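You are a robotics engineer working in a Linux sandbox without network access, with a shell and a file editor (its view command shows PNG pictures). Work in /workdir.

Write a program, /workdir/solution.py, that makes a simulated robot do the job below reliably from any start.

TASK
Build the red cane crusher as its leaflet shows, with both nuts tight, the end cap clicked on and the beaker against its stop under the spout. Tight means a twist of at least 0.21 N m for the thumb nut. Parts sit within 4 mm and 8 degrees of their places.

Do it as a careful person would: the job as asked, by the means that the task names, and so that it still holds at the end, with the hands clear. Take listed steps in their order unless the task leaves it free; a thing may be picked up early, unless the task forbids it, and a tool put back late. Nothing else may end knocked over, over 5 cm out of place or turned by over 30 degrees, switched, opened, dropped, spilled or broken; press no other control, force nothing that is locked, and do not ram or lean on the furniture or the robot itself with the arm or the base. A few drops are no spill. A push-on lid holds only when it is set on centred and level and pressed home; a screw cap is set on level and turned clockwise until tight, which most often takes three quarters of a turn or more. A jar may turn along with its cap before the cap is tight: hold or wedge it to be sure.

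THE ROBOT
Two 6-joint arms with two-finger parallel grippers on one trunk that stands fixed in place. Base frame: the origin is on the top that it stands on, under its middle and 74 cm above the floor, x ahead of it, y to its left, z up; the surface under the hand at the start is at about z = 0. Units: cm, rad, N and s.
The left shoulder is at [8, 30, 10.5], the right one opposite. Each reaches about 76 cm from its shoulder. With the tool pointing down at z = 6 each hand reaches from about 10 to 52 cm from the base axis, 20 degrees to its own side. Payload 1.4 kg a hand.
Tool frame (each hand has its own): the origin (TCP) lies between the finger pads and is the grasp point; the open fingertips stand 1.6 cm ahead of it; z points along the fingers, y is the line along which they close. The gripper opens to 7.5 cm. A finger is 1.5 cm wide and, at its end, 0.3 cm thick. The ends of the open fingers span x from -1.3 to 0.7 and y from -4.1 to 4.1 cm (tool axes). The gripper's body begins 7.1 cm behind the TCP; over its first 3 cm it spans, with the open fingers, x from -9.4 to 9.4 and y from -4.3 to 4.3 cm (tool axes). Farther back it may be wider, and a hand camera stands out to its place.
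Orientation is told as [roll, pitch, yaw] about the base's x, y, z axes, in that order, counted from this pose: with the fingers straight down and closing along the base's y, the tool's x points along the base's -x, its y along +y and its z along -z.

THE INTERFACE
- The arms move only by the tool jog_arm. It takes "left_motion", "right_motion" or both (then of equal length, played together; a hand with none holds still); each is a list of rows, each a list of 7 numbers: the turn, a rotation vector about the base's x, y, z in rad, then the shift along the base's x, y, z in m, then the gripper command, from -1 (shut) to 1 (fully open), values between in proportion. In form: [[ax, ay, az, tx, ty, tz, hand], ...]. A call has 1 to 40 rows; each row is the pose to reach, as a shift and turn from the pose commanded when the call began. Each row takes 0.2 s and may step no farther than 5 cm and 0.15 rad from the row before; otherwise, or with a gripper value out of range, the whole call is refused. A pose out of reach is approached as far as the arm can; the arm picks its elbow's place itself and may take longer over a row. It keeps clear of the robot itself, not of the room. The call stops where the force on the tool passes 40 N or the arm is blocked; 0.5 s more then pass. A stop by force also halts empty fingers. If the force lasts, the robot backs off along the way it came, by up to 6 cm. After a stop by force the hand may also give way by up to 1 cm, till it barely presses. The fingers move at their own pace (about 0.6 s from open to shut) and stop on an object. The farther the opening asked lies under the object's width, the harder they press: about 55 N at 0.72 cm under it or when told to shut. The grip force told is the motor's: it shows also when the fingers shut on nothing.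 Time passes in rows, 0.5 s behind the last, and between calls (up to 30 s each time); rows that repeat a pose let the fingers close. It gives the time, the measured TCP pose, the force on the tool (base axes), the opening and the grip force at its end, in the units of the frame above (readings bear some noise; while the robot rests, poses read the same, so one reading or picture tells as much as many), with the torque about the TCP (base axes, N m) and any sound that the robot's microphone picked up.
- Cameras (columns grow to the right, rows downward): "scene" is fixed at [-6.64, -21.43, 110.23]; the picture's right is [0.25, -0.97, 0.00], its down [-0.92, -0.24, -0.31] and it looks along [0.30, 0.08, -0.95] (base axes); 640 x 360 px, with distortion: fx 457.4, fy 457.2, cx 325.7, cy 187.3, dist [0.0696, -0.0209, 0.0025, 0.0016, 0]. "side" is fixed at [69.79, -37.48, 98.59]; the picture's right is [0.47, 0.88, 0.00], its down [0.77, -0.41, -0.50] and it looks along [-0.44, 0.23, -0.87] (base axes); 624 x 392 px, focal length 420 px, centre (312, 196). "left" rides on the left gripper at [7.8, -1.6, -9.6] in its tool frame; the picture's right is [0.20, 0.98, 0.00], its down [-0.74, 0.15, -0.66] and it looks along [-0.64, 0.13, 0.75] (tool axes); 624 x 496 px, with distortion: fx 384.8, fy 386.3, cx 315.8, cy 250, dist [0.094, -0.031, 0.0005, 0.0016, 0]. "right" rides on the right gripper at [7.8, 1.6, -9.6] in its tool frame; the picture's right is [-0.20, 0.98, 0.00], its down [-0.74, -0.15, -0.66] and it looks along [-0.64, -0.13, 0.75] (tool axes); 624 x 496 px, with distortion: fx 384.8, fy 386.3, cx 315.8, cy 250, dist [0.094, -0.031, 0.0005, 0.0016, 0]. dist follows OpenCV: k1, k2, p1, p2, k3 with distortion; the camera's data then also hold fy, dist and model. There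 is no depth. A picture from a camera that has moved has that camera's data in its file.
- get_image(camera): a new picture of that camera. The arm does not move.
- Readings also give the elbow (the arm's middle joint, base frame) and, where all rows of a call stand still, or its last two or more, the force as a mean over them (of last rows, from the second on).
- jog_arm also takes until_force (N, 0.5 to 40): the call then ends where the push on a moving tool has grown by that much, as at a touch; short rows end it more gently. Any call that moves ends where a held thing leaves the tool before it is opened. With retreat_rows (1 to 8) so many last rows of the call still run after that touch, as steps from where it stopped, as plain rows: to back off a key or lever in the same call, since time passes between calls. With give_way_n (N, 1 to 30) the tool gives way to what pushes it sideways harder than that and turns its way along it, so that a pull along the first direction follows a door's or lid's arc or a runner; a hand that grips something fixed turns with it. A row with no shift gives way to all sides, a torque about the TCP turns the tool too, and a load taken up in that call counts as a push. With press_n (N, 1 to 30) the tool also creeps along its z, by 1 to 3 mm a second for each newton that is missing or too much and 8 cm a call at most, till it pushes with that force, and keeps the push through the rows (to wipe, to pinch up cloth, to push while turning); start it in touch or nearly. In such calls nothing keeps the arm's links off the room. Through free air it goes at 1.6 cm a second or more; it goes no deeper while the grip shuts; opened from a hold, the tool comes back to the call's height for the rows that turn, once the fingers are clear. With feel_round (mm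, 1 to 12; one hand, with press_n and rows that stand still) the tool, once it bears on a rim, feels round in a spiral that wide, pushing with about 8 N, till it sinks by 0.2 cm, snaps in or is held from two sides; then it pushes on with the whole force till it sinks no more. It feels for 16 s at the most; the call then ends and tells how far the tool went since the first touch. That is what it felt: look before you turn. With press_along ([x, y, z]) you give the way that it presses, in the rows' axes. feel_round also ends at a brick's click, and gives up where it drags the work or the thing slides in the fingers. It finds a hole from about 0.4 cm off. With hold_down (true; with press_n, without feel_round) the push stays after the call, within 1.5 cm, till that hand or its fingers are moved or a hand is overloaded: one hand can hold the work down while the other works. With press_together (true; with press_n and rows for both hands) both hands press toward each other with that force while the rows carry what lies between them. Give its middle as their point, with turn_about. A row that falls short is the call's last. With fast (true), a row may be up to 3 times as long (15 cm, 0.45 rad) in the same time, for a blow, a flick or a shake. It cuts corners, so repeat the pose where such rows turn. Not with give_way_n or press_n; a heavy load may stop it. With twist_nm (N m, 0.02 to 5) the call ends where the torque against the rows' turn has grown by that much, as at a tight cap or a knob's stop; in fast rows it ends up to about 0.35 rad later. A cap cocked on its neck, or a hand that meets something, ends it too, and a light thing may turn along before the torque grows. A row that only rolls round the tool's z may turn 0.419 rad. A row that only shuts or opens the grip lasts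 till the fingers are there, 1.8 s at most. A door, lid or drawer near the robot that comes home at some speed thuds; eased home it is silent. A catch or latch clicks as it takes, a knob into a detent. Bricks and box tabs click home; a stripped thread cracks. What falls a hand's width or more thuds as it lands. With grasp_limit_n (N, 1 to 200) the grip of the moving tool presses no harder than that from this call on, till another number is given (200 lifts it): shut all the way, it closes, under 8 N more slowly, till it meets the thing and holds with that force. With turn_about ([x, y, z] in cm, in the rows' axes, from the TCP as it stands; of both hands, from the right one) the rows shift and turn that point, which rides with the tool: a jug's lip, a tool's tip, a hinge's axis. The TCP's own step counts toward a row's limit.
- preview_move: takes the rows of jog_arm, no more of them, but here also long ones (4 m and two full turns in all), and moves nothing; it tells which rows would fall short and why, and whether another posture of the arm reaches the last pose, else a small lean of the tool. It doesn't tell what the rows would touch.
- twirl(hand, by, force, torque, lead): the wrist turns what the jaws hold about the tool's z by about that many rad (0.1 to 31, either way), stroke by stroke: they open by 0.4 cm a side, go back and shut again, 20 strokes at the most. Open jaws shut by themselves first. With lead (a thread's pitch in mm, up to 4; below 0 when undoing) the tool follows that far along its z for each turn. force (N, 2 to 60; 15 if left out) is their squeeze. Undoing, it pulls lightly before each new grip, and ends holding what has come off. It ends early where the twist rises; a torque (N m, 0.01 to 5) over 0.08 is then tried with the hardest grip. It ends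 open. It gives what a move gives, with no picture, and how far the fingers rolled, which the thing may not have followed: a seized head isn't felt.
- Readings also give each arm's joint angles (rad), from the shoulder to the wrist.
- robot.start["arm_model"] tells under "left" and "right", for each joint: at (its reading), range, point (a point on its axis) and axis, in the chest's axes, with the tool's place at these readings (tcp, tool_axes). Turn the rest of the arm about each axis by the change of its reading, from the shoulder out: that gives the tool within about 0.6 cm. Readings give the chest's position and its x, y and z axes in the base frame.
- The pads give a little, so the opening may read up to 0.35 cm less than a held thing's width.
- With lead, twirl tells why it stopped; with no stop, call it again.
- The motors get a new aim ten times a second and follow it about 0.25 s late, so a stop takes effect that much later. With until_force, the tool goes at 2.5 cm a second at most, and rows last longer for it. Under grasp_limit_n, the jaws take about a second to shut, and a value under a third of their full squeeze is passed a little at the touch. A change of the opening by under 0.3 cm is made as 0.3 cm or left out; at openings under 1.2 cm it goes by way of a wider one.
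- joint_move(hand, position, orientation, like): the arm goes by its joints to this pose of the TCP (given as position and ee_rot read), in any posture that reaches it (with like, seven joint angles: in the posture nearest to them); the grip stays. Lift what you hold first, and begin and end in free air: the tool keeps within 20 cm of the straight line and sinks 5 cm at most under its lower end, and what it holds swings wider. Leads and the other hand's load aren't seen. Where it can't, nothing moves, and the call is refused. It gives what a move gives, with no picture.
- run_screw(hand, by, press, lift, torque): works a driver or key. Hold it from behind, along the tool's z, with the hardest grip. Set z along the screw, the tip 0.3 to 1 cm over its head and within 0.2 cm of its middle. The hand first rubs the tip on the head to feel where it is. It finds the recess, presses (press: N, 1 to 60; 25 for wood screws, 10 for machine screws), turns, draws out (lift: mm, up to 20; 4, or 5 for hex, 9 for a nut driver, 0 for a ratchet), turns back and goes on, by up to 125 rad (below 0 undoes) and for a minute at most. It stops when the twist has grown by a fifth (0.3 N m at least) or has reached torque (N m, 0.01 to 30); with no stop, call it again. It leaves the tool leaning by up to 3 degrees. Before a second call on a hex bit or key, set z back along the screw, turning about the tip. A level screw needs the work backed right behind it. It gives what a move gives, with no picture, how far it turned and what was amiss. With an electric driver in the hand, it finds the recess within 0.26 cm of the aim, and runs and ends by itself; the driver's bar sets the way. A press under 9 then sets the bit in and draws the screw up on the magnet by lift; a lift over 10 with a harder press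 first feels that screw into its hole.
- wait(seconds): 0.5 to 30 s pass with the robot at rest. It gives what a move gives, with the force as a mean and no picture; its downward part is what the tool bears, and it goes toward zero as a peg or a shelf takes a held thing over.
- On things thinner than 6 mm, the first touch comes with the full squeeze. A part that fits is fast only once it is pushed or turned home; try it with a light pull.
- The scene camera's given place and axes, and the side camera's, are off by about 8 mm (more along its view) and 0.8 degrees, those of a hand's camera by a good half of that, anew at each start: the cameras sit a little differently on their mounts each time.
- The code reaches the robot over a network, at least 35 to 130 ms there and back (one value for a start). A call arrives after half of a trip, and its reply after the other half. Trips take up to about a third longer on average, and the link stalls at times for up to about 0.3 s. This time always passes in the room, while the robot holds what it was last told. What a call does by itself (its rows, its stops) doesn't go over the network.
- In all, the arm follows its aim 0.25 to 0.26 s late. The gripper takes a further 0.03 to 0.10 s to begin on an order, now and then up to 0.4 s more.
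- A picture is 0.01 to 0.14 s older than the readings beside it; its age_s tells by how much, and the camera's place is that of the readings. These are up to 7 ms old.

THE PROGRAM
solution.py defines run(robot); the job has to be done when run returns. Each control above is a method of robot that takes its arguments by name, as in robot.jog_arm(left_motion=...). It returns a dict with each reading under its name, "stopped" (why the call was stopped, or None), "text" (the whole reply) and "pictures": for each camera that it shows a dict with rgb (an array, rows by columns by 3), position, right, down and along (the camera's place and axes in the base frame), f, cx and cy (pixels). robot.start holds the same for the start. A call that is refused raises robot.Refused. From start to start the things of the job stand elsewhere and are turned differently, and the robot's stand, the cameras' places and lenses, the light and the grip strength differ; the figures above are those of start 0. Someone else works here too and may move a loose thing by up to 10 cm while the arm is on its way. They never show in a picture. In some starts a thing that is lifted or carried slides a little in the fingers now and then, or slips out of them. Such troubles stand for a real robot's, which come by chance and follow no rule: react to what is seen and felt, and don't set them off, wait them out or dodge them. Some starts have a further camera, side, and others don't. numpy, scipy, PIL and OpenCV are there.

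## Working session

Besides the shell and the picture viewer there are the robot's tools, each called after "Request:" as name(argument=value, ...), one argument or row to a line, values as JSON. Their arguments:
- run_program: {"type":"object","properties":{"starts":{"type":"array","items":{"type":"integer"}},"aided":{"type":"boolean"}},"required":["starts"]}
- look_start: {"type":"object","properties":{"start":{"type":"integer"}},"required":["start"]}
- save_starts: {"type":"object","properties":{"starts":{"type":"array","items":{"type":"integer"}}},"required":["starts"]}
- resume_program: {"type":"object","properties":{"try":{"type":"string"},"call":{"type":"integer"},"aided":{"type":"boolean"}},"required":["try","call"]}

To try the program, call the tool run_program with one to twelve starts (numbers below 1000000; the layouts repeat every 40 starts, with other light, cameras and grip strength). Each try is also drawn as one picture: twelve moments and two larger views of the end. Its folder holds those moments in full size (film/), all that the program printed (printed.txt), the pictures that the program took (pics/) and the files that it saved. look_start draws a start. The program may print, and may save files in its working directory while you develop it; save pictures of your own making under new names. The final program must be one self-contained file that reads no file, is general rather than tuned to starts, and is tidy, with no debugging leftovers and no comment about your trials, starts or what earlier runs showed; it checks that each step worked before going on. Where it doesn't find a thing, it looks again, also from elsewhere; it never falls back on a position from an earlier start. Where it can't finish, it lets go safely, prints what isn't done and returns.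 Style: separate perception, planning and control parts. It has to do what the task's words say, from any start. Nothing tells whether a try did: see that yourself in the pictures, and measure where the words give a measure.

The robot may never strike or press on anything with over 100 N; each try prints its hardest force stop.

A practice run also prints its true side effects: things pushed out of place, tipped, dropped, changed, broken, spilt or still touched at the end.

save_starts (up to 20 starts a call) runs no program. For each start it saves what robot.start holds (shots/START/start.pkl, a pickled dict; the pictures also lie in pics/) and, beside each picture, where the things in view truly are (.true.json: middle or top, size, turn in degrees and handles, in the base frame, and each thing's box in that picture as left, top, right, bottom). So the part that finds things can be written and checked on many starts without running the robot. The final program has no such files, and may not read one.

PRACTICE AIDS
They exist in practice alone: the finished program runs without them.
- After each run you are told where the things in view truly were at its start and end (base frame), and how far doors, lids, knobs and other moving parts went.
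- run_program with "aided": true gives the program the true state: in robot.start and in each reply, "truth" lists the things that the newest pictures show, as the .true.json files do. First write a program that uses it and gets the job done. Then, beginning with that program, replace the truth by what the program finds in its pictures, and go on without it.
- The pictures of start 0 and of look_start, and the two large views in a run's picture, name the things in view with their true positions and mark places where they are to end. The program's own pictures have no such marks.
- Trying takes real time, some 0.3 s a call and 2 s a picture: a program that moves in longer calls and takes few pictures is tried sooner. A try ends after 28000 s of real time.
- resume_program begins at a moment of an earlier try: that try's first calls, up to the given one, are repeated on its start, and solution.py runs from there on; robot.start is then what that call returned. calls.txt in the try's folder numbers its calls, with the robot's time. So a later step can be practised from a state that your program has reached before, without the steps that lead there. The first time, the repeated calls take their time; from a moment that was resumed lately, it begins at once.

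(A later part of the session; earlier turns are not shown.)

```bash
cd /workdir/runs && python3 - <<'E'
import glob,os,time
for d in sorted(glob.glob('01[2-9]_*')+glob.glob('02*_*')):
    try:
        L=open(d+'/calls.txt').read().split('\n')[:-1];pics=sorted(glob.glob(d+'/pics/*.png'),key=os.path.getmtime)
        f=lambda p:time.strftime('%H:%M:%S',time.gmtime(os.path.getmtime(p)))
        print(d,len(L),'calls',len(pics),'pics',L[-1].split()[1],'sim s;',f(d+'/solution.py'),f(pics[0]),f(pics[-1]),f(d+'/calls.txt'))
    except Exception as e: print(d,e)
E
ls -la --time-style=full-iso 021_start3/*.jpg 021_start3/ck* 021_start3/solution.py| awk '{print $7,$9}'
```

```text
012_start12 94 calls 49 pics 168.5 sim s; 20:45:16 00:00:00 00:00:00 00:00:00
012_start15 94 calls 49 pics 165.8 sim s; 20:45:38 00:00:00 00:00:00 00:00:00
012_start16 94 calls 49 pics 165.4 sim s; 20:45:53 00:00:00 00:00:00 00:00:00
012_start18 94 calls 49 pics 173.5 sim s; 20:45:15 00:00:00 00:00:00 00:00:00
012_start19 95 calls 49 pics 160.4 sim s; 20:45:37 00:00:00 00:00:00 00:00:00
012_start21 95 calls 49 pics 177.2 sim s; 20:45:15 00:00:00 00:00:00 00:00:00
012_start23 95 calls 49 pics 178.8 sim s; 20:45:54 00:00:00 00:00:00 00:00:00
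012_start3 95 calls 49 pics 184.5 sim s; 20:45:16 00:00:00 00:00:00 00:00:00
012_start30 97 calls 49 pics 189.1 sim s; 20:45:37 00:00:00 00:00:00 00:00:00
012_start34 95 calls 49 pics 167.6 sim s; 20:45:55 00:00:00 00:00:00 00:00:00
012_start37 96 calls 49 pics 172.7 sim s; 20:45:55 00:00:00 00:00:00 00:00:00
012_start8 94 calls 49 pics 175.6 sim s; 20:45:36 00:00:00 00:00:00 00:00:00
013_start19 57 calls 25 pics 131.8 sim s; 22:04:09 00:00:00 00:00:00 00:00:00
013_start3 57 calls 25 pics 131.2 sim s; 22:04:09 00:00:00 00:00:00 00:00:00
013_start8 58 calls 25 pics 139.6 sim s; 22:04:09 00:00:00 00:00:00 00:00:00
014_start19 159 calls 37 pics 273.1 sim s; 22:15:48 00:00:00 00:00:00 00:00:00
014_start21 189 calls 47 pics 307.1 sim s; 22:15:47 00:00:00 00:00:00 00:00:00
014_start3 181 calls 44 pics 320.0 sim s; 22:15:49 00:00:00 00:00:00 00:00:00
014_start37 56 calls 19 pics 87.8 sim s; 22:15:48 00:00:00 00:00:00 00:00:00
015_start18 61 calls 23 pics 107.9 sim s; 22:32:07 00:00:00 00:00:00 00:00:00
015_start21 137 calls 51 pics 238.8 sim s; 22:32:07 00:00:00 00:00:00 00:00:00
015_start3 200 calls 62 pics 381.6 sim s; 22:32:07 00:00:00 00:00:00 00:00:00
015_start34 123 calls 43 pics 214.2 sim s; 22:32:07 00:00:00 00:00:00 00:00:00
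016_start18 29 calls 13 pics 44.7 sim s; 22:42:20 00:00:00 00:00:00 00:00:00
016_start21 244 calls 75 pics 422.6 sim s; 22:42:19 00:00:00 00:00:00 00:00:00
016_start3 267 calls 84 pics 474.1 sim s; 22:42:20 00:00:00 00:00:00 00:00:00
017_start3 272 calls 2 pics 492.6 sim s; 22:55:00 00:00:00 00:00:00 00:00:00
018_start3 532 calls 4 pics 96.3 sim s; 23:07:11 00:00:00 00:00:00 00:00:00
019_start3 358 calls 34 pics 584.3 sim s; 23:10:25 00:00:00 00:00:00 00:00:00
020_start3 400 calls 14 pics 850.3 sim s; 23:16:55 00:00:00 00:00:00 00:00:00
021_start3 448 calls 18 pics 879.2 sim s; 23:42:13 00:00:00 00:00:00 00:00:00
00:00:14.621568705 021_start3/ck_412_tight.pkl
00:02:05.520625854 021_start3/ck_438_done14.pkl
23:42:13.382734416 021_start3/solution.py
23:43:17.451672726 021_start3/v001_thu.jpg
23:43:24.844820982 021_start3/v002_thu.jpg
23:46:15.192038939 021_start3/v003_thu.jpg
23:49:17.801111078 021_start3/v004_thu.jpg
23:51:58.777380161 021_start3/v005_thu.jpg
23:54:39.862385096 021_start3/v006_thu.jpg
23:59:02.592966174 021_start3/v007_thu.jpg
00:01:25.760241440 021_start3/v008_gea.jpg
00:02:05.519935136 021_start3/v009_gea.jpg
```

View /workdir/runs/021_start3/v008_gea.jpg

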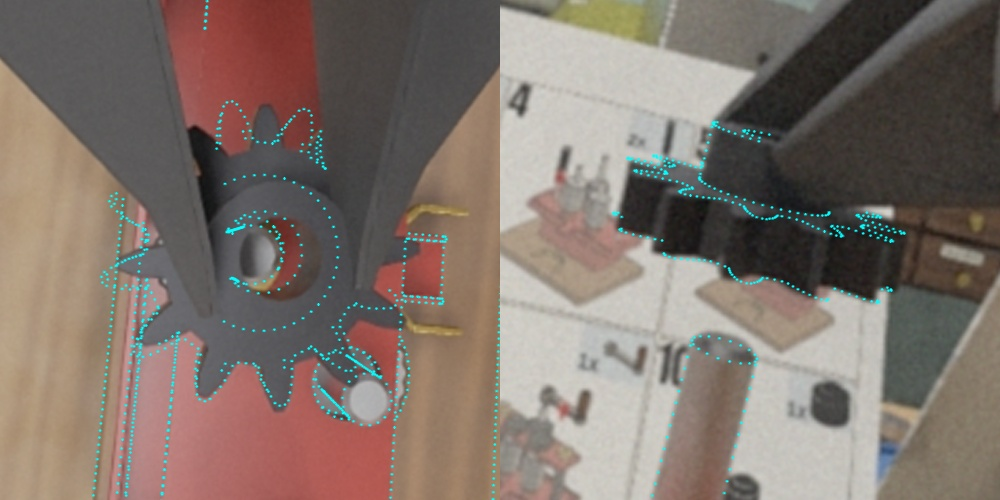

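```bash
cd /workdir
cat > dev/off.py <<'E'
"""offline use of checkpoints"""
exec(open('/workdir/dev/lib.py').read())
_s=open('/workdir/dev/devrun.py').read().replace("LOG=open('log.txt','w')","LOG=sys.stdout");exec(_s);log=devlog
class Dummy:
    Refused=Exception
def ck(f): return resume(Dummy(),f)
E
cat > tmp/d1.py <<'E'
exec(open('/workdir/dev/off.py').read())
W=ck('021_start3/ck_438');S=W.scene;seat=SEATS[15]
part=sorted([p for p in S.parts if p.kind is GEAR and not p.seat],key=lambda p:norm(p.middle()-S.base.middle()))[0]
H=Handling(W.arms,S,part);leg=H.first_leg(seat)
E=H.efforts(S.base.frame.at@pose(seat.place),way_in(S,seat))
for k,e in E.items(): print(k[0],[(round(LEANS[i]/DEG),int(np.isfinite(e[i]).sum())) for i in range(len(e)) if np.isfinite(e[i]).any()])
print(np.round(E['right',GEAR.grips[0]][np.argmin(abs(LEANS/DEG+37.5))],1),np.round(E['right',GEAR.grips[0]][np.argmin(abs(LEANS/DEG-37.5))],1))
print(holds_for(GEAR,GEAR.grips[0])[0].shape, leg.hold)
E
python3 tmp/d1.py
```

```text
plan gear 0.4 1.3
left [(-45, 2), (-38, 2), (-30, 1), (22, 5), (30, 7), (38, 6), (45, 6), (52, 7), (60, 7), (68, 7), (75, 6)]
right [(-45, 2), (-38, 2), (-30, 2), (22, 2), (30, 6), (38, 8), (45, 8), (52, 8), (60, 8), (68, 8), (75, 7)]
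[inf 1.3 inf inf inf inf inf inf inf inf inf inf inf inf inf inf inf inf 1.3 inf inf inf inf inf] [inf inf inf inf inf inf 2.  1.5 1.4 1.4 1.4 1.4 1.5 2.2 inf inf inf inf inf inf inf inf inf inf]
(48, 24, 4, 4) [[ 0.07 -1.    0.05 -0.06]
 [-0.79 -0.09 -0.61  0.72]
 [ 0.61 -0.   -0.79  2.6 ]
 [ 0.    0.    0.    1.  ]]
```

```bash
cd /workdir && cat > tmp/d2.py <<'E'
exec(open('/workdir/dev/off.py').read())
W=ck('021_start3/ck_438');S=W.scene
def show(H,at,shifts,tag):
    E=H.efforts(at,shifts)
    for k,e in E.items(): print(tag,k[0],k[1].point,[(round(LEANS[i]/DEG),int(np.isfinite(e[i]).sum())) for i in range(len(e)) if np.isfinite(e[i]).any()])
part=[p for p in S.parts if p.kind is CRANK][0];at=part.frame.world();print(at,carry(at,CRANK.corners)[:,2].min(),S.levels(part.middle(),3))
H=Handling(W.arms,S,part);show(H,at,(0*Z,2.5*Z),'take');show(H,S.base.frame.at@pose(SEATS[17].place),way_in(S,SEATS[17]),'seat')
g=CRANK.grips[1];holds,poss=holds_for(CRANK,g);t=at@holds;ok=poss&(t[...,2,2]<0.2)&(abs(t[...,2,1])<.5);print(poss.sum(),ok.sum())
sp=H.spaces['right',g];q=sp.arm.joints_for(t[ok]);print(np.sort(sp.clearance(q,1.5,SLOPE))[::-1][:10])
print([ (p.kind.name,p.middle()) for p in S.parts if norm(p.middle()-part.middle())<15 and not p.seat])
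part=[p for p in S.parts if p.kind is BUSH and not p.seat][0];at=part.frame.world();print(at)
H=Handling(W.arms,S,part);show(H,at,(0*Z,2.5*Z),'bush')
g=BUSH.grips[0];holds,poss=holds_for(BUSH,g);t=(at@holds)[poss];q=W.arms['left'].joints_for(t);r=W.arms['left'].room(q);c=H.spaces['left',g].clearance(q,1.5,SLOPE);k=np.argsort(-c)[:5];print((r>0.04).sum(),c[k],q[k],r[k])
E
python3 tmp/d2.py
```

```text
[[  0.68  -0.23  -0.69  25.8 ]
 [  0.72   0.11   0.68 -17.83]
 [ -0.08  -0.97   0.24   2.22]
 [  0.     0.     0.     1.  ]] 0.5494826865164568 [np.float64(1.1833481731850353), 0.0]
take left (0, 0, 1.3) []
take left (8.8, 0, 4.2) [(-68, 1), (-60, 1)]
take right (0, 0, 1.3) []
take right (8.8, 0, 4.2) [(-98, 1), (-90, 2), (-82, 2), (-75, 2), (-68, 1), (-60, 1), (105, 1), (112, 1)]
seat left (0, 0, 1.3) [(-45, 1), (30, 2), (38, 3), (45, 3), (52, 4), (60, 4), (68, 4), (75, 3), (82, 1), (90, 1)]
seat left (8.8, 0, 4.2) [(38, 4), (45, 6), (52, 8), (60, 8), (68, 6), (75, 5), (82, 5), (90, 4), (98, 3)]
seat right (0, 0, 1.3) [(38, 3), (45, 3), (52, 1)]
seat right (8.8, 0, 4.2) [(-68, 2), (-60, 1), (-52, 1), (38, 5), (45, 7), (52, 7), (60, 8), (68, 8), (75, 7), (82, 6), (90, 6), (98, 6)]
829 164
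[1.   0.98 0.98 0.92 0.82 0.58 0.56 0.55 0.37 0.36]
[('crank', array([ 26.43, -12.5 ,   2.67]))]
[[ 1.   -0.    0.   15.54]
 [ 0.    1.   -0.   43.67]
 [ 0.    0.    1.    0.  ]
 [ 0.    0.    0.    1.  ]]
bush left (0, 0, 1.4) []
bush left (0, 0, 0.45) []
bush right (0, 0, 1.4) []
bush right (0, 0, 0.45) []
296 [-0.36 -0.41 -0.41 -0.41 -0.42] [[-0.99 -0.4   2.54  0.86  1.37 -0.97]
 [-0.88 -0.31  2.49  0.88  1.49 -0.87]
 [-1.55 -0.45  2.66  0.92  1.33  1.6 ]
 [-1.39 -0.47  2.63  0.96  1.46  1.75]
 [-1.12 -0.47  2.58  0.85  1.24 -1.08]] [0.46 0.5  0.34 0.28 0.41]
```

```bash
cd /workdir && cat > tmp/d2.py <<'E'
exec(open('/workdir/dev/off.py').read())
W=ck('021_start3/ck_438');S=W.scene
part=[p for p in S.parts if p.kind is CRANK][0];t0=time.time()
H=Handling(W.arms,S,part);leg=H.first_leg(SEATS[17]);print(leg.hand,leg.grip.point,leg.hold,leg.rest,time.time()-t0)
E
python3 tmp/d2.py; python3 - <<'E'
exec(open('/workdir/dev/lib.py').read())
P,M,C,b=anchored(3)
mont(crops(P,(26.5,-12.5,2.5),3,9,330),3,'/workdir/tmp/a.png',1)
E
```

```text
Traceback (most recent call last):
  File "/workdir/tmp/d2.py", line 4, in <module>
    H=Handling(W.arms,S,part);leg=H.first_leg(SEATS[17]);print(leg.hand,leg.grip.point,leg.hold,leg.rest,time.time()-t0)
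                                  ~~~~~~~~~~~^^^^^^^^^^^
  File "/workdir/tmp/all.py", line 1696, in first_leg
    raise Trouble(f"no way to bring the {self.kind.name} to its seat")
Trouble: no way to bring the crank to its seat
```

View /workdir/tmp/a.png

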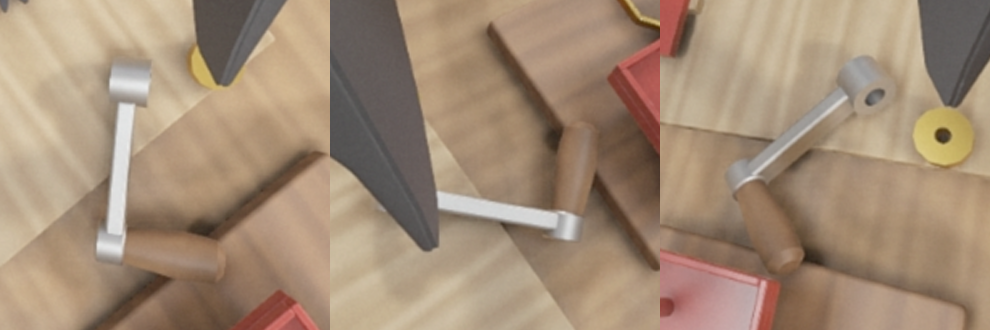

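```bash
cd /workdir && python3 - <<'E'
import sys;sys.path.insert(0,'dev')
from sub import *
sub('c_shape','''CRANK = Kind("crank", _crank_shape(), ("grey",), (0, 80, -80), 1,
             [Grip((0, 0, 1.3), 2.6, past=(0.9, 0.5)), Grip((8.8, 0, 4.2), 2.2, effort=6.0)], mass=0.06)''',
'''CRANK = Kind("crank", _crank_shape(), ("grey",), (0, 85, -85), 1,
             [Grip((0, 0, 1.3), 2.6, past=(0.9, 0.5)), Grip((8.8, 0, 4.2), 2.2, effort=4.0)],
             ((0, 0), (89, 89), (-89, -89)), 0.06)''')
sub('h_plan','''self.kind.resting(rot_about(Z, angle) @ rot_about(Y, t * DEG), spot, spot[2] + 0.05)
                                     for t in (tilt, then))''','''self.kind.resting(rot_about(Z, angle) @ rot_about(axis, t * DEG), spot, spot[2] + 0.05)
                                     for t in (tilt, then))''')
sub('h_plan','''        tall = standing(self.solids + TRUNK)
''','''        tall, axis = standing(self.solids + TRUNK), X if self.kind.fold == 1 else Y
''')
sub('h_plan','''        direct = self._merged(self.efforts(self.scene.base.frame.at @ pose(seat.place), way_in(self.scene, seat)))
''','''        direct = self.efforts(self.scene.base.frame.at @ pose(seat.place), way_in(self.scene, seat))
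        if self.kind is GEAR:
            direct = {key: ndimage.maximum_filter1d(each, 3, mode="wrap") for key, each in direct.items()}
        direct = self._merged(direct)
''')
sub('k_work','''    fit, at = settled(before, (6, 3, 3))
    if fit < 0.6:''','''    fit, at = settled(before, (2.5,))
    if fit < 0.75:
        fit, at = max((fit + 0.05, at), settled(before, (6, 3, 3)), key=lambda found: found[0])
    if fit < 0.6:''')
sub('j_hands','(0.12, 0.1, 0.12))','(0.12, 0.05, 0.12))')
E
python3 tmp/d2.py
```

```text
plan crank 2.6 12.5
right (8.8, 0, 4.2) [[ 0.    0.97  0.26  8.54]
 [ 0.   -0.26  0.97 -0.97]
 [ 1.    0.   -0.    4.05]
 [ 0.    0.    0.    1.  ]] (array([[  0.  ,  -0.02,  -1.  ,  27.3 ],
       [  1.  ,   0.  ,   0.  , -26.05],
       [  0.  ,  -1.  ,   0.02,   2.53],
       [  0.  ,   0.  ,   0.  ,   1.  ]]), array([[  0.  ,  -0.02,  -1.  ,  27.3 ],
       [  1.  ,   0.  ,   0.  , -26.05],
       [  0.  ,  -1.  ,   0.02,   2.53],
       [  0.  ,   0.  ,   0.  ,   1.  ]])) 2.0583012104034424
```

```bash
cd /workdir && sed -i "s/    Screwing(W,S.fitted(SEATS\[12\])).tighten();save_state(W,robot,'tight')//; s/(14,15,16,17,19)/(14,15,16,17,18,19)/" tmp/e4.py && ./mk.sh tmp/e4.py
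```

```text
(no output)
```

Request:
resume_program(
  try="020_start3",
  call=289,
  aided=true,
)

```text
start 3: the program ran to its end; ended at 825 s after 171 calls; force stops 1, the hardest at 41 N; side effects: crush beaker is still touched; picture: runs/022_start3/film.png
truly, at the start (base frame, cm): crusher base middle [28.2, 4.1, 9.3], turned -91.0 degrees; juice beaker middle [27.0, 30.5, 3.6], turned 79.0 degrees; brass bush middle [28.0, 46.3, 2.1], turned 34.0 degrees; brass bush middle [41.1, 32.7, 2.2], turned -24.0 degrees; brass bush middle [26.3, 22.7, 2.1], turned 54.0 degrees; brass bush middle [16.1, 43.6, 2.1], turned 161.0 degrees; brass bush middle [16.4, 27.6, 2.1], turned -100.0 degrees; brass bush middle [16.2, 37.5, 2.1], turned -53.0 degrees; long roll middle [47.5, 35.2, 2.2], turned -175.0 degrees; short roll middle [29.7, 39.3, 6.9], turned -37.0 degrees; short roll middle [35.0, 22.0, 6.9], turned -114.0 degrees; spacer sleeve middle [33.5, -32.7, 5.4], turned -90.0 degrees; spacer sleeve middle [33.5, -38.5, 5.4], turned -90.0 degrees; top plate middle [41.0, -27.5, 2.6], turned -90.0 degrees; gear middle [27.9, -33.8, 2.2], turned 95.0 degrees; gear middle [27.0, -26.5, 2.2], turned -90.0 degrees
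truly, at the end (base frame, cm): crusher base middle [28.2, 4.1, 9.3], turned -91.0 degrees; juice beaker middle [22.6, 4.2, 4.2], turned 168.0 degrees; brass bush middle [29.8, 1.0, 17.0], turned -61.0 degrees; brass bush middle [33.1, 4.1, 9.1], turned 50.0 degrees; brass bush middle [16.1, 43.6, 2.1], turned 161.0 degrees; brass bush middle [29.7, 1.0, 9.1], turned 64.0 degrees; long roll middle [33.0, 3.9, 15.6], turned -127.0 degrees; short roll middle [29.9, 7.3, 14.1], turned -94.0 degrees; short roll middle [29.8, 1.0, 14.1], turned -139.0 degrees; spacer sleeve middle [31.5, 12.3, 12.2], turned -14.0 degrees; spacer sleeve middle [31.3, -4.1, 12.2], turned -38.0 degrees; top plate middle [31.4, 4.1, 16.7], turned -91.0 degrees; gear middle [29.7, 1.0, 18.8], turned -152.0 degrees; gear middle [33.0, 3.8, 18.8], turned -113.0 degrees; gear middle [29.9, 7.4, 18.1], turned 127.0 degrees; crusher crank middle [30.5, 0.0, 22.8], turned -122.0 degrees
19 the left arm stopped on its way (stopped in row 2 (left hand): the held thing left the tool; the commanded pose is now the measured one)
```

```bash
cd /workdir; ./lg.sh 022_start3 14 99 "^  v|^measure|^side|^slide|^at gr" 150
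```

```text
LEG 14 gear right 37.5 (0, 0, 1.6) False
sighted gear [-0.1 0.18 0.04] 219 0.84
sighted gear [0.01 0.03 0.1] 247 0.83
closed gear -0.23 42.8
hold 0.77 [-1. 0.33 -1.19 0.01 -0.01 0.01]
hold 0.77 [0.14 -0.14 0.12 0.01 -0. -0.01]
off [0.37 -0.36 6.22] tilt [-0.76 0.43] yaw 74.67
peck 5.0 4.05 [-0.16 -0.17 0.] [1.2, 1.9, 0.6] 2.17
VERIFY gear 0.69 333.5 [-0.65 -0.22 2.08 0.02 0.11 0.12]
== checkpoint 312 done14 t=550 cpu=3
plan gear 0.7 1.1
LEG 15 gear right 30.0 (0, 0, 1.6) False
sighted gear [-0.05 0.02 0.07] 233 0.78
sighted gear [-0.06 0.04 0.04] 262 0.81
closed gear -0.23 52.2
hold 0.81 [0.64 -0.09 0.94 0.07 -0.01 -0.05]
hold 0.75 [0.05 -0.2 -0.06 -0. -0. -0.01]
off [0.08 0.01 3.53] tilt [-0.35 -0.06] yaw -155.52
peck 1.9 1.07 [-0.04 0.02 -0.] [2.4, 1.5, 0.9] 2.17
hold 0.76 [0. -0.07 0.03 -0.02 -0.01 0.03]
off [-0.01 -0.02 1.39] tilt [-0.3 0.08] yaw -154.19
peck 1.0 0.18 [0.01 -0.02 0.] [1.8, 3.2, 1.8] 2.17
VERIFY gear 0.68 377.97 [-0.06 -0.16 -0.44 -0. 0.03 0.17]
== checkpoint 338 done15 t=593 cpu=6
plan gear 0.3 1.5
LEG 16 gear right 30.0 (0, 0, 1.6) False
sighted gear [0.06 0.17 0.04] 239 0.77
sighted gear [-0. 0.05 0.05] 261 0.73
closed gear -0.16 47.5
hold 0.77 [-0.52 -0.26 -0.91 -0.01 -0.01 -0.02]
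hold 0.24 [-0.05 29.88 -0.31 0.56 -0. -0.2]
off [0.57 -0.37 2.61] tilt [-26.34 11.9] yaw -142.27
peck 1.9 2.44 [0.24 0.63 -0.] [-0.3, -1.9, 6.8] 2.13
peck 1.9 1.56 [0.1 0.06 -0.] [1.0, 1.4, 4.9] 2.13
hold 0.34 [0.02 -4.54 0.53 0.44 -0.02 0.51]
off [-0.01 0.04 1.13] tilt [5.03 -1.49] yaw -148.79
peck 1.9 1.1 [-0.17 -0.38 0.] [1.1, 2.2, 0.5] 2.13
hold 0.4 [0.19 -0.09 0.3 0.01 0.01 -0.01]
off [0.12 -0.03 1.07] tilt [-0.73 0.52] yaw -155.05
peck 1.0 0.86 [0.29 0.5 -0.] [-0.3, 0.5, 5.7] 2.13
peck 1.0 0.51 [-0.18 -0.18 0.] [1.6, 1.1, 2.5] 2.13
VERIFY gear 0.06 360.41 [0.16 0.32 -0.13 -0.05 0.08 0.09]
== checkpoint 372 done16 t=651 cpu=10
plan crank 2.6 12.6
LEG 17 crank right -82.5 (8.8, 0, 4.2) True
sighted crank [-0.13 -0.02 0.25] 247 0.69
sighted crank [-0.02 0.05 0.02] 224 0.64
closed crank 0.04 52.8
hold 0.71 [0.67 -0.61 -0.16 -0.02 0.02 -0.11]
put [0.03 0.06 -0.14]
plan crank 2.8 3.3
LEG 17 crank right -67.5 (8.8, 0, 4.2) False
sighted crank [0.03 0.18 0.05] 235 0.77
sighted crank [-0.1 0.03 0.05] 219 0.75
closed crank 0.04 53.0
hold 0.79 [0.19 -0.44 0.17 -0.06 0.01 -0.02]
hold 0.79 [-0.24 -0.24 0.07 -0.02 -0.01 0.04]
off [-0.14 -0.06 3.42] tilt [-0.18 0.74] yaw -0.32
peck 3.0 2.05 [0.05 0.05 -0.] [-1.1, 2.8, -0.1] 2.24
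VERIFY crank 0.27 288.22 [-1.94 2.84 0.98 -0.01 0.1 -0.24]
== checkpoint 411 done17 t=722 cpu=16
plan end cap 1.5 1.7
LEG 18 end cap right 37.5 (0, 0, 0.75) False
sighted end cap [0.06 0.28 0.1] 66 0.88
sighted end cap [-0.02 -0.13 0.09] 73 0.83
closed end cap -0.12 45.7
hold 0.8 [-0. 1.41 0. 0.05 0.01 -0.03]
hold 0.75 [-0.02 0.12 0.02 0.02 0.01 -0.03]
off [-0.09 -0.11 2.75] tilt [-0.02 0.08] yaw 104.27
peck 1.0 0.53 [0.13 0.02 -0.] [0.9, 1.5, 4.7] 2.28
press 6 0.27 [0.01 -0.01 0.] [0.0, 0.4, 11.4] [-0. 0.02 0.01 0.08 0. 0.] [2.094, -2.094]
chest position: [0.0, 0.02, 10.5]
chest axes: [[1.0, 0.0, 0.0001], [0.0, 1.0, 0.0], [-0.0001, 0.0, 1.0]]
head pan, tilt: [0.15, 0.986]
press 10 0.05 [-0.06 -0.11 0.] [-0.9, 0.0, 15.1] [0. 0.01 0.02 0.11 0. 0.] [2.094, -2.094]
chest position: [0.0, 0.02, 10.5]
chest axes: [[1.0, 0.0, 0.0002], [0.0, 1.0, 0.0], [-0.0002, 0.0, 1.0]]
head pan, tilt: [0.15, 0.986]
press 14 -0.28 [-0.09 -0.25 0.] [-1.0, -0.8, 19.3] [0. 0.02 0.03 0.15 0. 0.] [2.094, -2.094]
chest position: [0.0, 0.02, 10.5]
chest axes: [[1.0, 0.0, 0.0002], [0.0, 1.0, 0.0], [-0.0002, 0.0, 1.0]]
head pan, tilt: [0.15, 0.986]
 ! 431 jog_arm [('heard', 'snap')]
press 18 -0.77 [-0.19 -0.34 0.] [-1.6, 0.4, 18.9] [0. 0.02 0.03 0.19 0. 0.] 94]
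chest position: [0.0, 0.02, 10.5]
chest axes: [[1.0, 0.0, 0.0002], [0.0, 1.0, 0.0], [-0.0002, 0.0, 1.0]]
head pan, tilt: [0.15, 0.986]
heard: snap
press 22 -0.92 [-0.22 -0.39 0.] [-1.0, 2.1, 25.5] [0. 0.03 0.02 0.24 0. 0.01] [2.094, -2.094]
chest position: [0.0, 0.02, 10.5]
chest axes: [[1.0, 0.0, 0.0003], [0.0, 1.0, 0.0], [-0.0003, 0.0, 1.0]]
head pan, tilt: [0.15, 0.986]
press 26 -1.08 [-0.21 -0.47 0.] [1.0, 1.6, 29.5] [0. 0.03 0.03 0.28 0. 0.01] [2.094, -2.094]
chest position: [0.0, 0.02, 10.5]
chest axes: [[1.0, 0.0, 0.0003], [0.0, 1.0, 0.0], [-0.0003, 0.0, 1.0]]
head pan, tilt: [0.15, 0.986]
press 30 -1.4 [-0.35 -0.52 0.] [2.1, 3.3, 31.0] [0. 0.03 0.04 0.32 -0. 0.01] [2.094, -2.094]
chest position: [0.0, 0.02, 10.5]
chest axes: [[1.0, 0.0, 0.0003], [0.0, 1.0, 0.0], [-0.0003, 0.0, 1.0]]
head pan, tilt: [0.15, 0.986]
press 34 -1.57 [-0.34 -0.6 0.] [1.6, 2.2, 36.3] [0. 0.04 0.04 0.37 -0. 0.] [2.094, -2.094]
chest position: [0.0, 0.02, 10.5]
chest axes: [[1.0, 0.0, 0.0004], [0.0, 1.0, 0.0], [-0.0004, 0.0, 1.0]]
head pan, tilt: [0.15, 0.986]
 ! 436 jog_arm [('stopped', 'stopped in row 2 (right hand): the force on the tool passed its limit at 41 N (the readings are from after the stop); the
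press 38 -0.26 [0.39 0.46 -0.] [-4.0, -3.6, 8.1] [0. 0. 0. 0. 0. 0.] row 2 (right hand): the force on the tool passed its limit at 41 N (the readings 
 ! 437 jog_arm [('stops so far', '1, the hardest at 41 N')]
 ! 438 jog_arm [('stops so far', '1, the hardest at 41 N')]
 ! 439 jog_arm [('stops so far', '1, the hardest at 41 N')]
VERIFY end cap 0.17 90.07 [-0.08 -0.56 -0. 0.13 0.05 -0.12]
== checkpoint 441 done18 t=774 cpu=19
plan beaker 0.3 0.5
LEG 19 beaker left -30.0 (0, 0, 3.4) False
 ! 442 jog_arm [('stops so far', '1, the hardest at 41 N')]
sighted beaker [-0.1 -0.09 0.04] 122 0.79
 ! 444 jog_arm [('stops so far', '1, the hardest at 41 N')]
sighted beaker [0.05 -0.05 -0.02] 122 0.78
 ! 446 jog_arm [('stops so far', '1, the hardest at 41 N')]
 ! 447 jog_arm [('stops so far', '1, the hardest at 41 N')]
closed beaker -0.18 14.2
 ! 448 jog_arm [('stops so far', '1, the hardest at 41 N')]
hold 0.71 [-0.09 -0.63 -0.05 -0.07 0.01 0.01]
 ! 450 jog_arm [('stops so far', '1, the hardest at 41 N')]
 ! 451 jog_arm [('stops so far', '1, the hardest at 41 N')]
 ! 452 jog_arm [('stops so far', '1, the hardest at 41 N')]
 ! 453 jog_arm [('stops so far', '1, the hardest at 41 N')]
 ! 454 jog_arm [('stops so far', '1, the hardest at 41 N')]
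 ! 455 jog_arm [('stops so far', '1, the hardest at 41 N')]
 ! 456 jog_arm [('stops so far', '1, the hardest at 41 N')]
hold 0.78 [-0.05 -0.25 -0.03 0.06 -0.01 -0.06]
off [0.01 -2.87 0.1] tilt [-0.9 0.04] yaw 172.7
 ! 459 jog_arm [('stops so far', '1, the hardest at 41 N')]
peck 1.3 0.41 [0. 0.2 0.02] [-1.2, 1.0, 2.3] 4.86
 ! 460 jog_arm [('stopped', 'stopped in row 2 (left hand): the held thing left the tool; the commanded pose is now the measured one'), ('stops so far'
```

```bash
cd /workdir && ls runs/022_start3/*.jpg | tail -9 | xargs -n1 basename | tr '\n' ' '; ls runs/022_start3/film | tr '\n' ' '; python3 - <<'E'
import cv2,glob,numpy as np
f=sorted(glob.glob('/workdir/runs/022_start3/v*cra.jpg'))[-1:]+sorted(glob.glob('/workdir/runs/022_start3/v*end.jpg'))[-1:]+sorted(glob.glob('/workdir/runs/022_start3/v*bea.jpg'))[-1:]
ims=[cv2.imread(x) for x in f];print(f,[i.shape for i in ims])
cv2.imwrite('/workdir/tmp/a.png',cv2.resize(np.vstack([np.pad(i,((0,0),(0,1000-i.shape[1]),(0,0))) for i in ims]),None,fx=.75,fy=.75,interpolation=cv2.INTER_AREA))
E
```

```text
v006_gea.jpg v007_gea.jpg v008_gea.jpg v009_gea.jpg v010_cra.jpg v011_cra.jpg v012_end.jpg v013_end.jpg v014_bea.jpg 00_513s.png 01_542s.png 02_574s.png 03_574s.png 04_605s.png 05_639s.png 06_675s.png 07_711s.png 08_749s.png 09_749s.png 10_789s.png 11_825s.png ['/workdir/runs/022_start3/v011_cra.jpg', '/workdir/runs/022_start3/v013_end.jpg', '/workdir/runs/022_start3/v014_bea.jpg'] [(500, 1000, 3), (500, 1000, 3), (500, 1000, 3)]
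```

View /workdir/tmp/a.png

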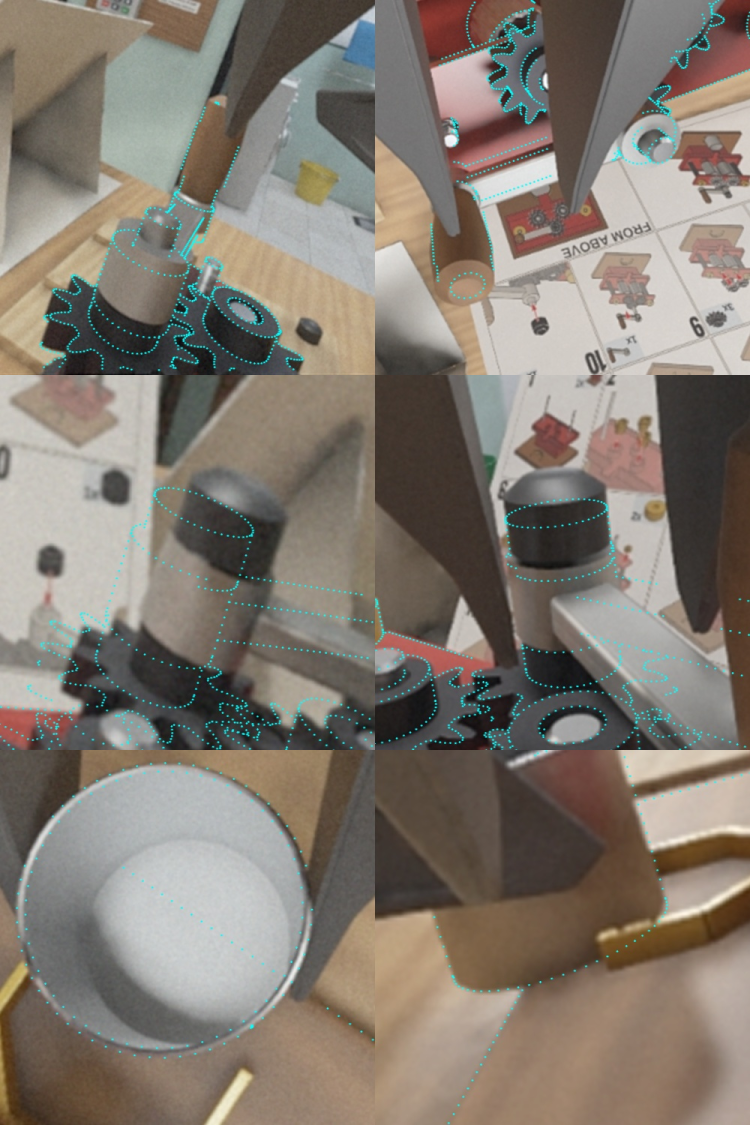

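```bash
cd /workdir && sed -i "s/and 'joints allow' not in x\]/and 'joints allow' not in x and 'stops so far' not in x and 'stopped in' not in x]/" dev/devrun.py && python3 - <<'E'
import pickle,cv2,numpy as np
np.set_printoptions(precision=3,suppress=True)
R=pickle.load(open('/workdir/runs/022_start3/rec.pkl','rb'))
for r in R[-3:]: print(r['t'],r['f'],r['m'],r['aim']-r['read'],r['stop'])
im=cv2.imread('/workdir/runs/022_start3/film.png');print(im.shape);h=im.shape[0];cv2.imwrite('/workdir/tmp/a.png',im[int(h*.58):])
E
```

```text
820.6 [0.8, -1.0, -0.5] [-0.06, 0.0, 0.0] [-0.018  0.028 -0.046  0.021 -0.085 -0.011] None
822.9 [-1.2, 1.0, 2.3] [0.03, 0.02, 0.04] [-0.004  0.003 -0.012  0.004 -0.012 -0.003] None
824.7 [-1.1, -0.3, 1.1] [-0.04, -0.04, 0.0] [0. 0. 0. 0. 0. 0.] stopped in row 2 (left hand): the held thing left the tool; the commanded pose is now the measured one
(1000, 1280, 3)
```

View /workdir/tmp/a.png

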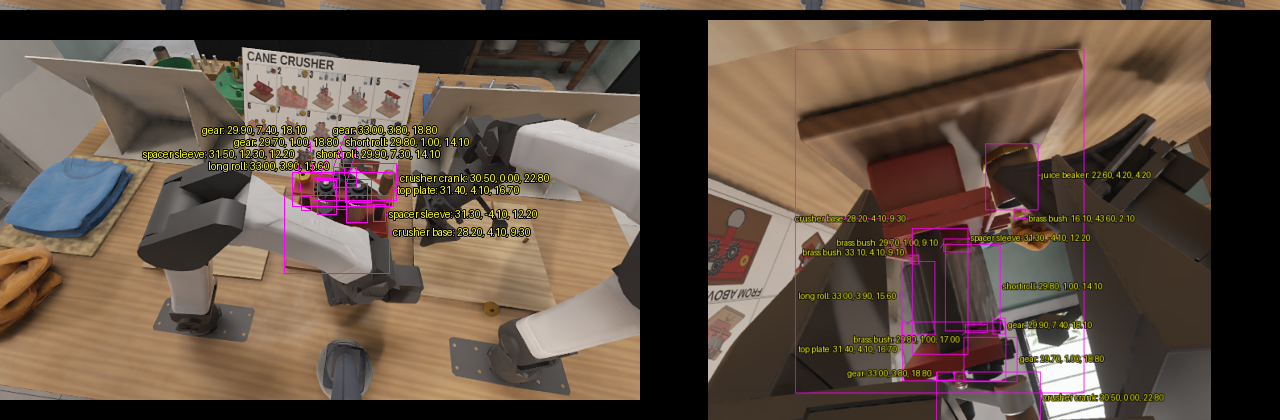

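```bash
cd /workdir
cat tmp/t9.py; cat tmp/t3.py; cat tmp/t8.py; cat tmp/mkscene.py; cat tmp/truth.py
```

```text
exec(open('/workdir/dev/lib.py').read())
TN={'brass bush':BUSH,'short roll':SHORT_ROLL,'long roll':LONG_ROLL,'spacer sleeve':SLEEVE,'top plate':PLATE,'gear':GEAR,'juice beaker':BEAKER}
def report(s,S,b):
    G=gauge(s,b);bad=[];err=[]
    for t in truth(s%40):
        if t['name'] in TN:
            c=carry(G,t['centre']);c=[(norm(p.middle()-c),np.arccos(p.frame.at[2,2])/DEG) for p in S.parts if p.kind is TN[t['name']]]
            e,tl=min(c) if c else (99,0)
            if e>1.5 or abs(tl-t['tilt'])>8: bad.append(f"{t['name']}@{t['centre']}/{t['tilt']:.0f}: {e:.1f},{tl:.0f}")
    miss=[k.name for k,n in COUNTS.items() if sum(p.kind is k for p in S.parts)!=n]
    odd=[f'{p.kind.name}/{np.arccos(p.frame.at[2,2])/DEG:.0f}' for p in S.parts if p.kind in(NUT,CAP,CRANK,GEAR) and p.frame.at[2,2]<.98]
    return f'{bad} missing {miss} {odd}'
def loadS(s):
    S=pickle.load(open(f'/workdir/tmp/S{s}.pkl','rb'));S.base.kind=BASE;return S
if __name__=='__main__':
  for s in map(int,sys.argv[1:]):
    P,M,C,b=anchored(s);t=time.process_time();S=loadS(s);lf=open(f'/workdir/tmp/L{s}.txt','w');log=lambda *a:print(*a,file=lf,flush=True)
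    import cProfile;pr=cProfile.Profile();s==19 and pr.enable();sp,dim=find_parts(S,P,(3,b[1,3]-58),(60,b[1,3]+60),.62);pr.disable();s==19 and pr.dump_stats('tmp/prof')
    print(s,'%.0fs'%(time.process_time()-t),report(s,S,b),flush=True)
    pickle.dump([(p.kind.name,p.frame.at) for p in S.parts],open(f'/workdir/tmp/D{s}.pkl','wb'))
exec(open('/workdir/dev/lib.py').read())
for s in sys.argv[1:]:
    run=f'012_start{s}';t=time.process_time()
    P,M,C=calib(run);t1=time.process_time();b=find_base(P)
    f=Frame(b,doubt([.02*DEG,.02*DEG,.2],[3,3,.01]));C.anchor([(BASE.shape,f,pose((*b[:2,3],0))@spin(yaw_of(b)))],(20,10,5,3,3,3,3,3,3,2.5,2.5,2,2,1.6));b=f.at
    O=[o for o in (Outline(p,BASE.shape,f) for p in P) if o.share>.25];a=np.array([agreement([o])[0] for o in O]);tb=tbase(int(s))
    print(s,len(C.view),b[:2,3]-tb[0],'%.1f'%(wrap(yaw_of(b)-tb[1]*DEG)/DEG),'%.0f+%.0fs'%(t1-t,time.process_time()-t1),len(a),np.percentile(a,[0,10,50]),'stray',np.percentile(norm(C.strays[:,:3])/DEG,[50,90,100]))
    pickle.dump((M['left'].values,M['right'].values,{k:v for k,v in vars(C).items() if k not in('arms','pictures')},b),open(f'/workdir/tmp/A{run}.pkl','wb'))
exec(open('/workdir/dev/lib.py').read())
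for s in map(int,sys.argv[1:]):
    P,M,C,b=anchored(s);t=time.process_time()
    S=Scene(Part(BASE,Frame(b,None)),wood_hues(P));find_fixtures(S,P)
    print(s,'%.0fs'%(time.process_time()-t),' '.join('%.0f,%.0f,%.0f:%.2f'%(f.at[0,3],f.at[1,3]-b[1,3],yaw_of(f.at)/DEG,agreement([Outline(p,sh,f,S.screens()[21:]) for p in best_views(P,carry(f.at,sh.middle),12,10,())])[0]) for sh,f in S.boards+S.stands),[tuple(np.r_[c.at[:2,3]-(0,b[1,3]),c.half[:2]].round().astype(int).tolist()) for c in S.clutter if c.half[2]>2])
    pickle.dump(S,open(f'/workdir/tmp/S{s}.pkl','wb'))
exec(open('/workdir/tmp/t9.py').read().split("if __name__")[0])
pos={}
for s in range(40):
    d=pickle.load(open(f'/workdir/shots/{s}/start.pkl','rb'));pos[s]=np.r_[d['left_position'],d['right_position']]
pickle.dump(pos,open('/workdir/tmp/startpos.pkl','wb'))
for s in (3,8,12,15,16,18,19,21,23,30,34,37):
    l,r,v,b=pickle.load(open(f'/workdir/tmp/A012_start{s}.pkl','rb'));S=loadS(s);G=gauge(s,b);parts=pickle.load(open(f'/workdir/tmp/D{s}.pkl','rb'));K={k.name:k for k in COUNTS}
    for t in truth(s):
        if t['name'] in TN:
            k=TN[t['name']];c=carry(G,t['centre'])
            if all(norm(carry(a,K[n].shape.middle)-c)>1.8 for n,a in parts):
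                R=rot_about(Z,(t['yaw']-90*(t['tilt']>5))*DEG+yaw_of(G))@rot_about(Y,t['tilt']*DEG);parts.append((k.name,pose(c-R@k.shape.middle,R)));print(s,'patched',k.name,t['tilt'])
    pickle.dump(dict(values={'left':l,'right':r},base=b,wood=S.wood,boards=[(1 if len(sh.fine)>1 else -1,f.at) for sh,f in S.boards],stands=[f.at for _,f in S.stands],clutter=[(c.at,c.half,c.round) for c in S.clutter],parts=parts),open(f'/workdir/tmp/scene{s}.pkl','wb'))
import json,glob,os
def truth(s):
    things={}
    for c in ['scene','side','left','right']:
        p=f'/workdir/shots/{s}/pics/000_{c}.true.json'
        if os.path.exists(p):
            for t in json.load(open(p))['things']:
                things[(t['name'],tuple(t['centre']))]=t
    return list(things.values())
if __name__=='__main__':
    for s in range(40):
        T=truth(s)
        b=[t for t in T if t['name']=='crusher base'][0]
        print(s,'base',b['centre'][:2],b['yaw'],len(T),'|',[(t['name'],t['centre'],t['yaw'],t['tilt']) for t in T if t['tilt']>5 or (t['foot_top_z'][0]<0.9 and t['name']!='crusher base')])
    names={}
    for s in range(40):
        for t in truth(s): names.setdefault((t['name'],tuple(t['size'])),0); names[(t['name'],tuple(t['size']))]+=1
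    print(names)
```

```bash
cd /workdir && free -m && nproc && (python3 tmp/t9.py 3 8 12 15 16 18 > tmp/o1.txt 2>&1 &) ; cd /workdir && python3 tmp/t9.py 19 21 23 30 34 37 > tmp/o2.txt 2>&1; sleep 20; cat tmp/o1.txt tmp/o2.txt
```

```text
               total        used        free      shared  buff/cache   available
Mem:            3984         327        3653          13         229        3657
Swap:              0           0           0
2
3 37s [] missing ['thumb nut'] ['gear/24', 'crank/76']
8 50s ['spacer sleeve@[33.5, -42.7, 5.4]/0: 5.9,1', 'gear@[21.5, -22.3, 1.8]/21: 15.4,1'] missing ['sleeve', 'crank'] ['gear/131']
12 44s ['top plate@[35.5, -6.6, 2.6]/0: 99.0,0'] missing ['top plate', 'gear'] ['gear/23']
15 51s ['brass bush@[45.2, 8.6, 1.0]/71: 23.8,0', 'long roll@[49.6, 24.6, 2.1]/90: 99.0,0', 'gear@[27.6, -38.4, 2.2]/0: 10.2,1'] missing ['bush', 'long roll', 'gear', 'crank', 'end cap'] []
16 46s ['brass bush@[35.4, 27.3, 1.2]/90: 6.0,1', 'short roll@[32.2, -3.3, 3.1]/98: 12.0,89'] missing ['bush', 'short roll', 'thumb nut', 'crank'] []
18 41s ['brass bush@[44.5, -1.5, 1.1]/78: 18.1,0', 'short roll@[54.1, 22.8, 2.4]/90: 36.2,0'] missing ['bush', 'short roll', 'gear'] ['gear/22']
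19 47s ['spacer sleeve@[29.0, -49.1, 5.4]/0: 5.7,1'] missing ['sleeve'] ['gear/27', 'gear/26']
21 60s ['brass bush@[18.7, 41.5, 0.9]/180: 23.2,0', 'brass bush@[13.3, 29.1, 0.9]/180: 12.1,0', 'brass bush@[49.1, 27.4, 1.0]/172: 8.3,1'] missing ['bush'] ['gear/22']
23 46s ['long roll@[7.1, 57.3, 2.2]/90: 99.0,0', 'short roll@[48.5, 36.8, 2.1]/90: 32.3,1'] missing ['long roll'] ['end cap/179']
30 40s [] missing ['thumb nut'] ['gear/20', 'gear/28']
34 42s [] missing [] ['thumb nut/59']
37 27s ['juice beaker@[28.0, 38.2, 3.2]/25: 1.2,3'] missing [] ['thumb nut/62']
```

```bash
cd /workdir && cat > tmp/d3.py <<'E'
exec(open('/workdir/dev/lib.py').read())
L=[(8,(33.5,-42.7,5)),(8,(21.5,-22.3,2)),(12,(35.5,-6.6,2.6)),(15,(45.2,8.6,1)),(15,(49.6,24.6,2)),(15,(27.6,-38.4,2)),(16,(35.4,27.3,1.2)),(16,(32.2,-3.3,3)),(18,(44.5,-1.5,1)),(18,(54.1,22.8,2.4)),(19,(29,-49.1,5)),(21,(18.7,41.5,1)),(21,(13.3,29.1,1)),(21,(49.1,27.4,1)),(23,(7.1,57.3,2)),(23,(48.5,36.8,2))]
ims=[];cur=None
for s,x in L:
    if s!=cur: P,M,C,b=anchored(s);cur=s
    c=crops(P,carry(gauge(s,b),x),3,6,200)
    cv2.putText(c[0],str(s),(3,20),0,.7,(0,255,255),2);ims+=c
mont(ims,6,'/workdir/tmp/a.png',1)
E
python3 tmp/d3.py
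```

```text
(no output)
```

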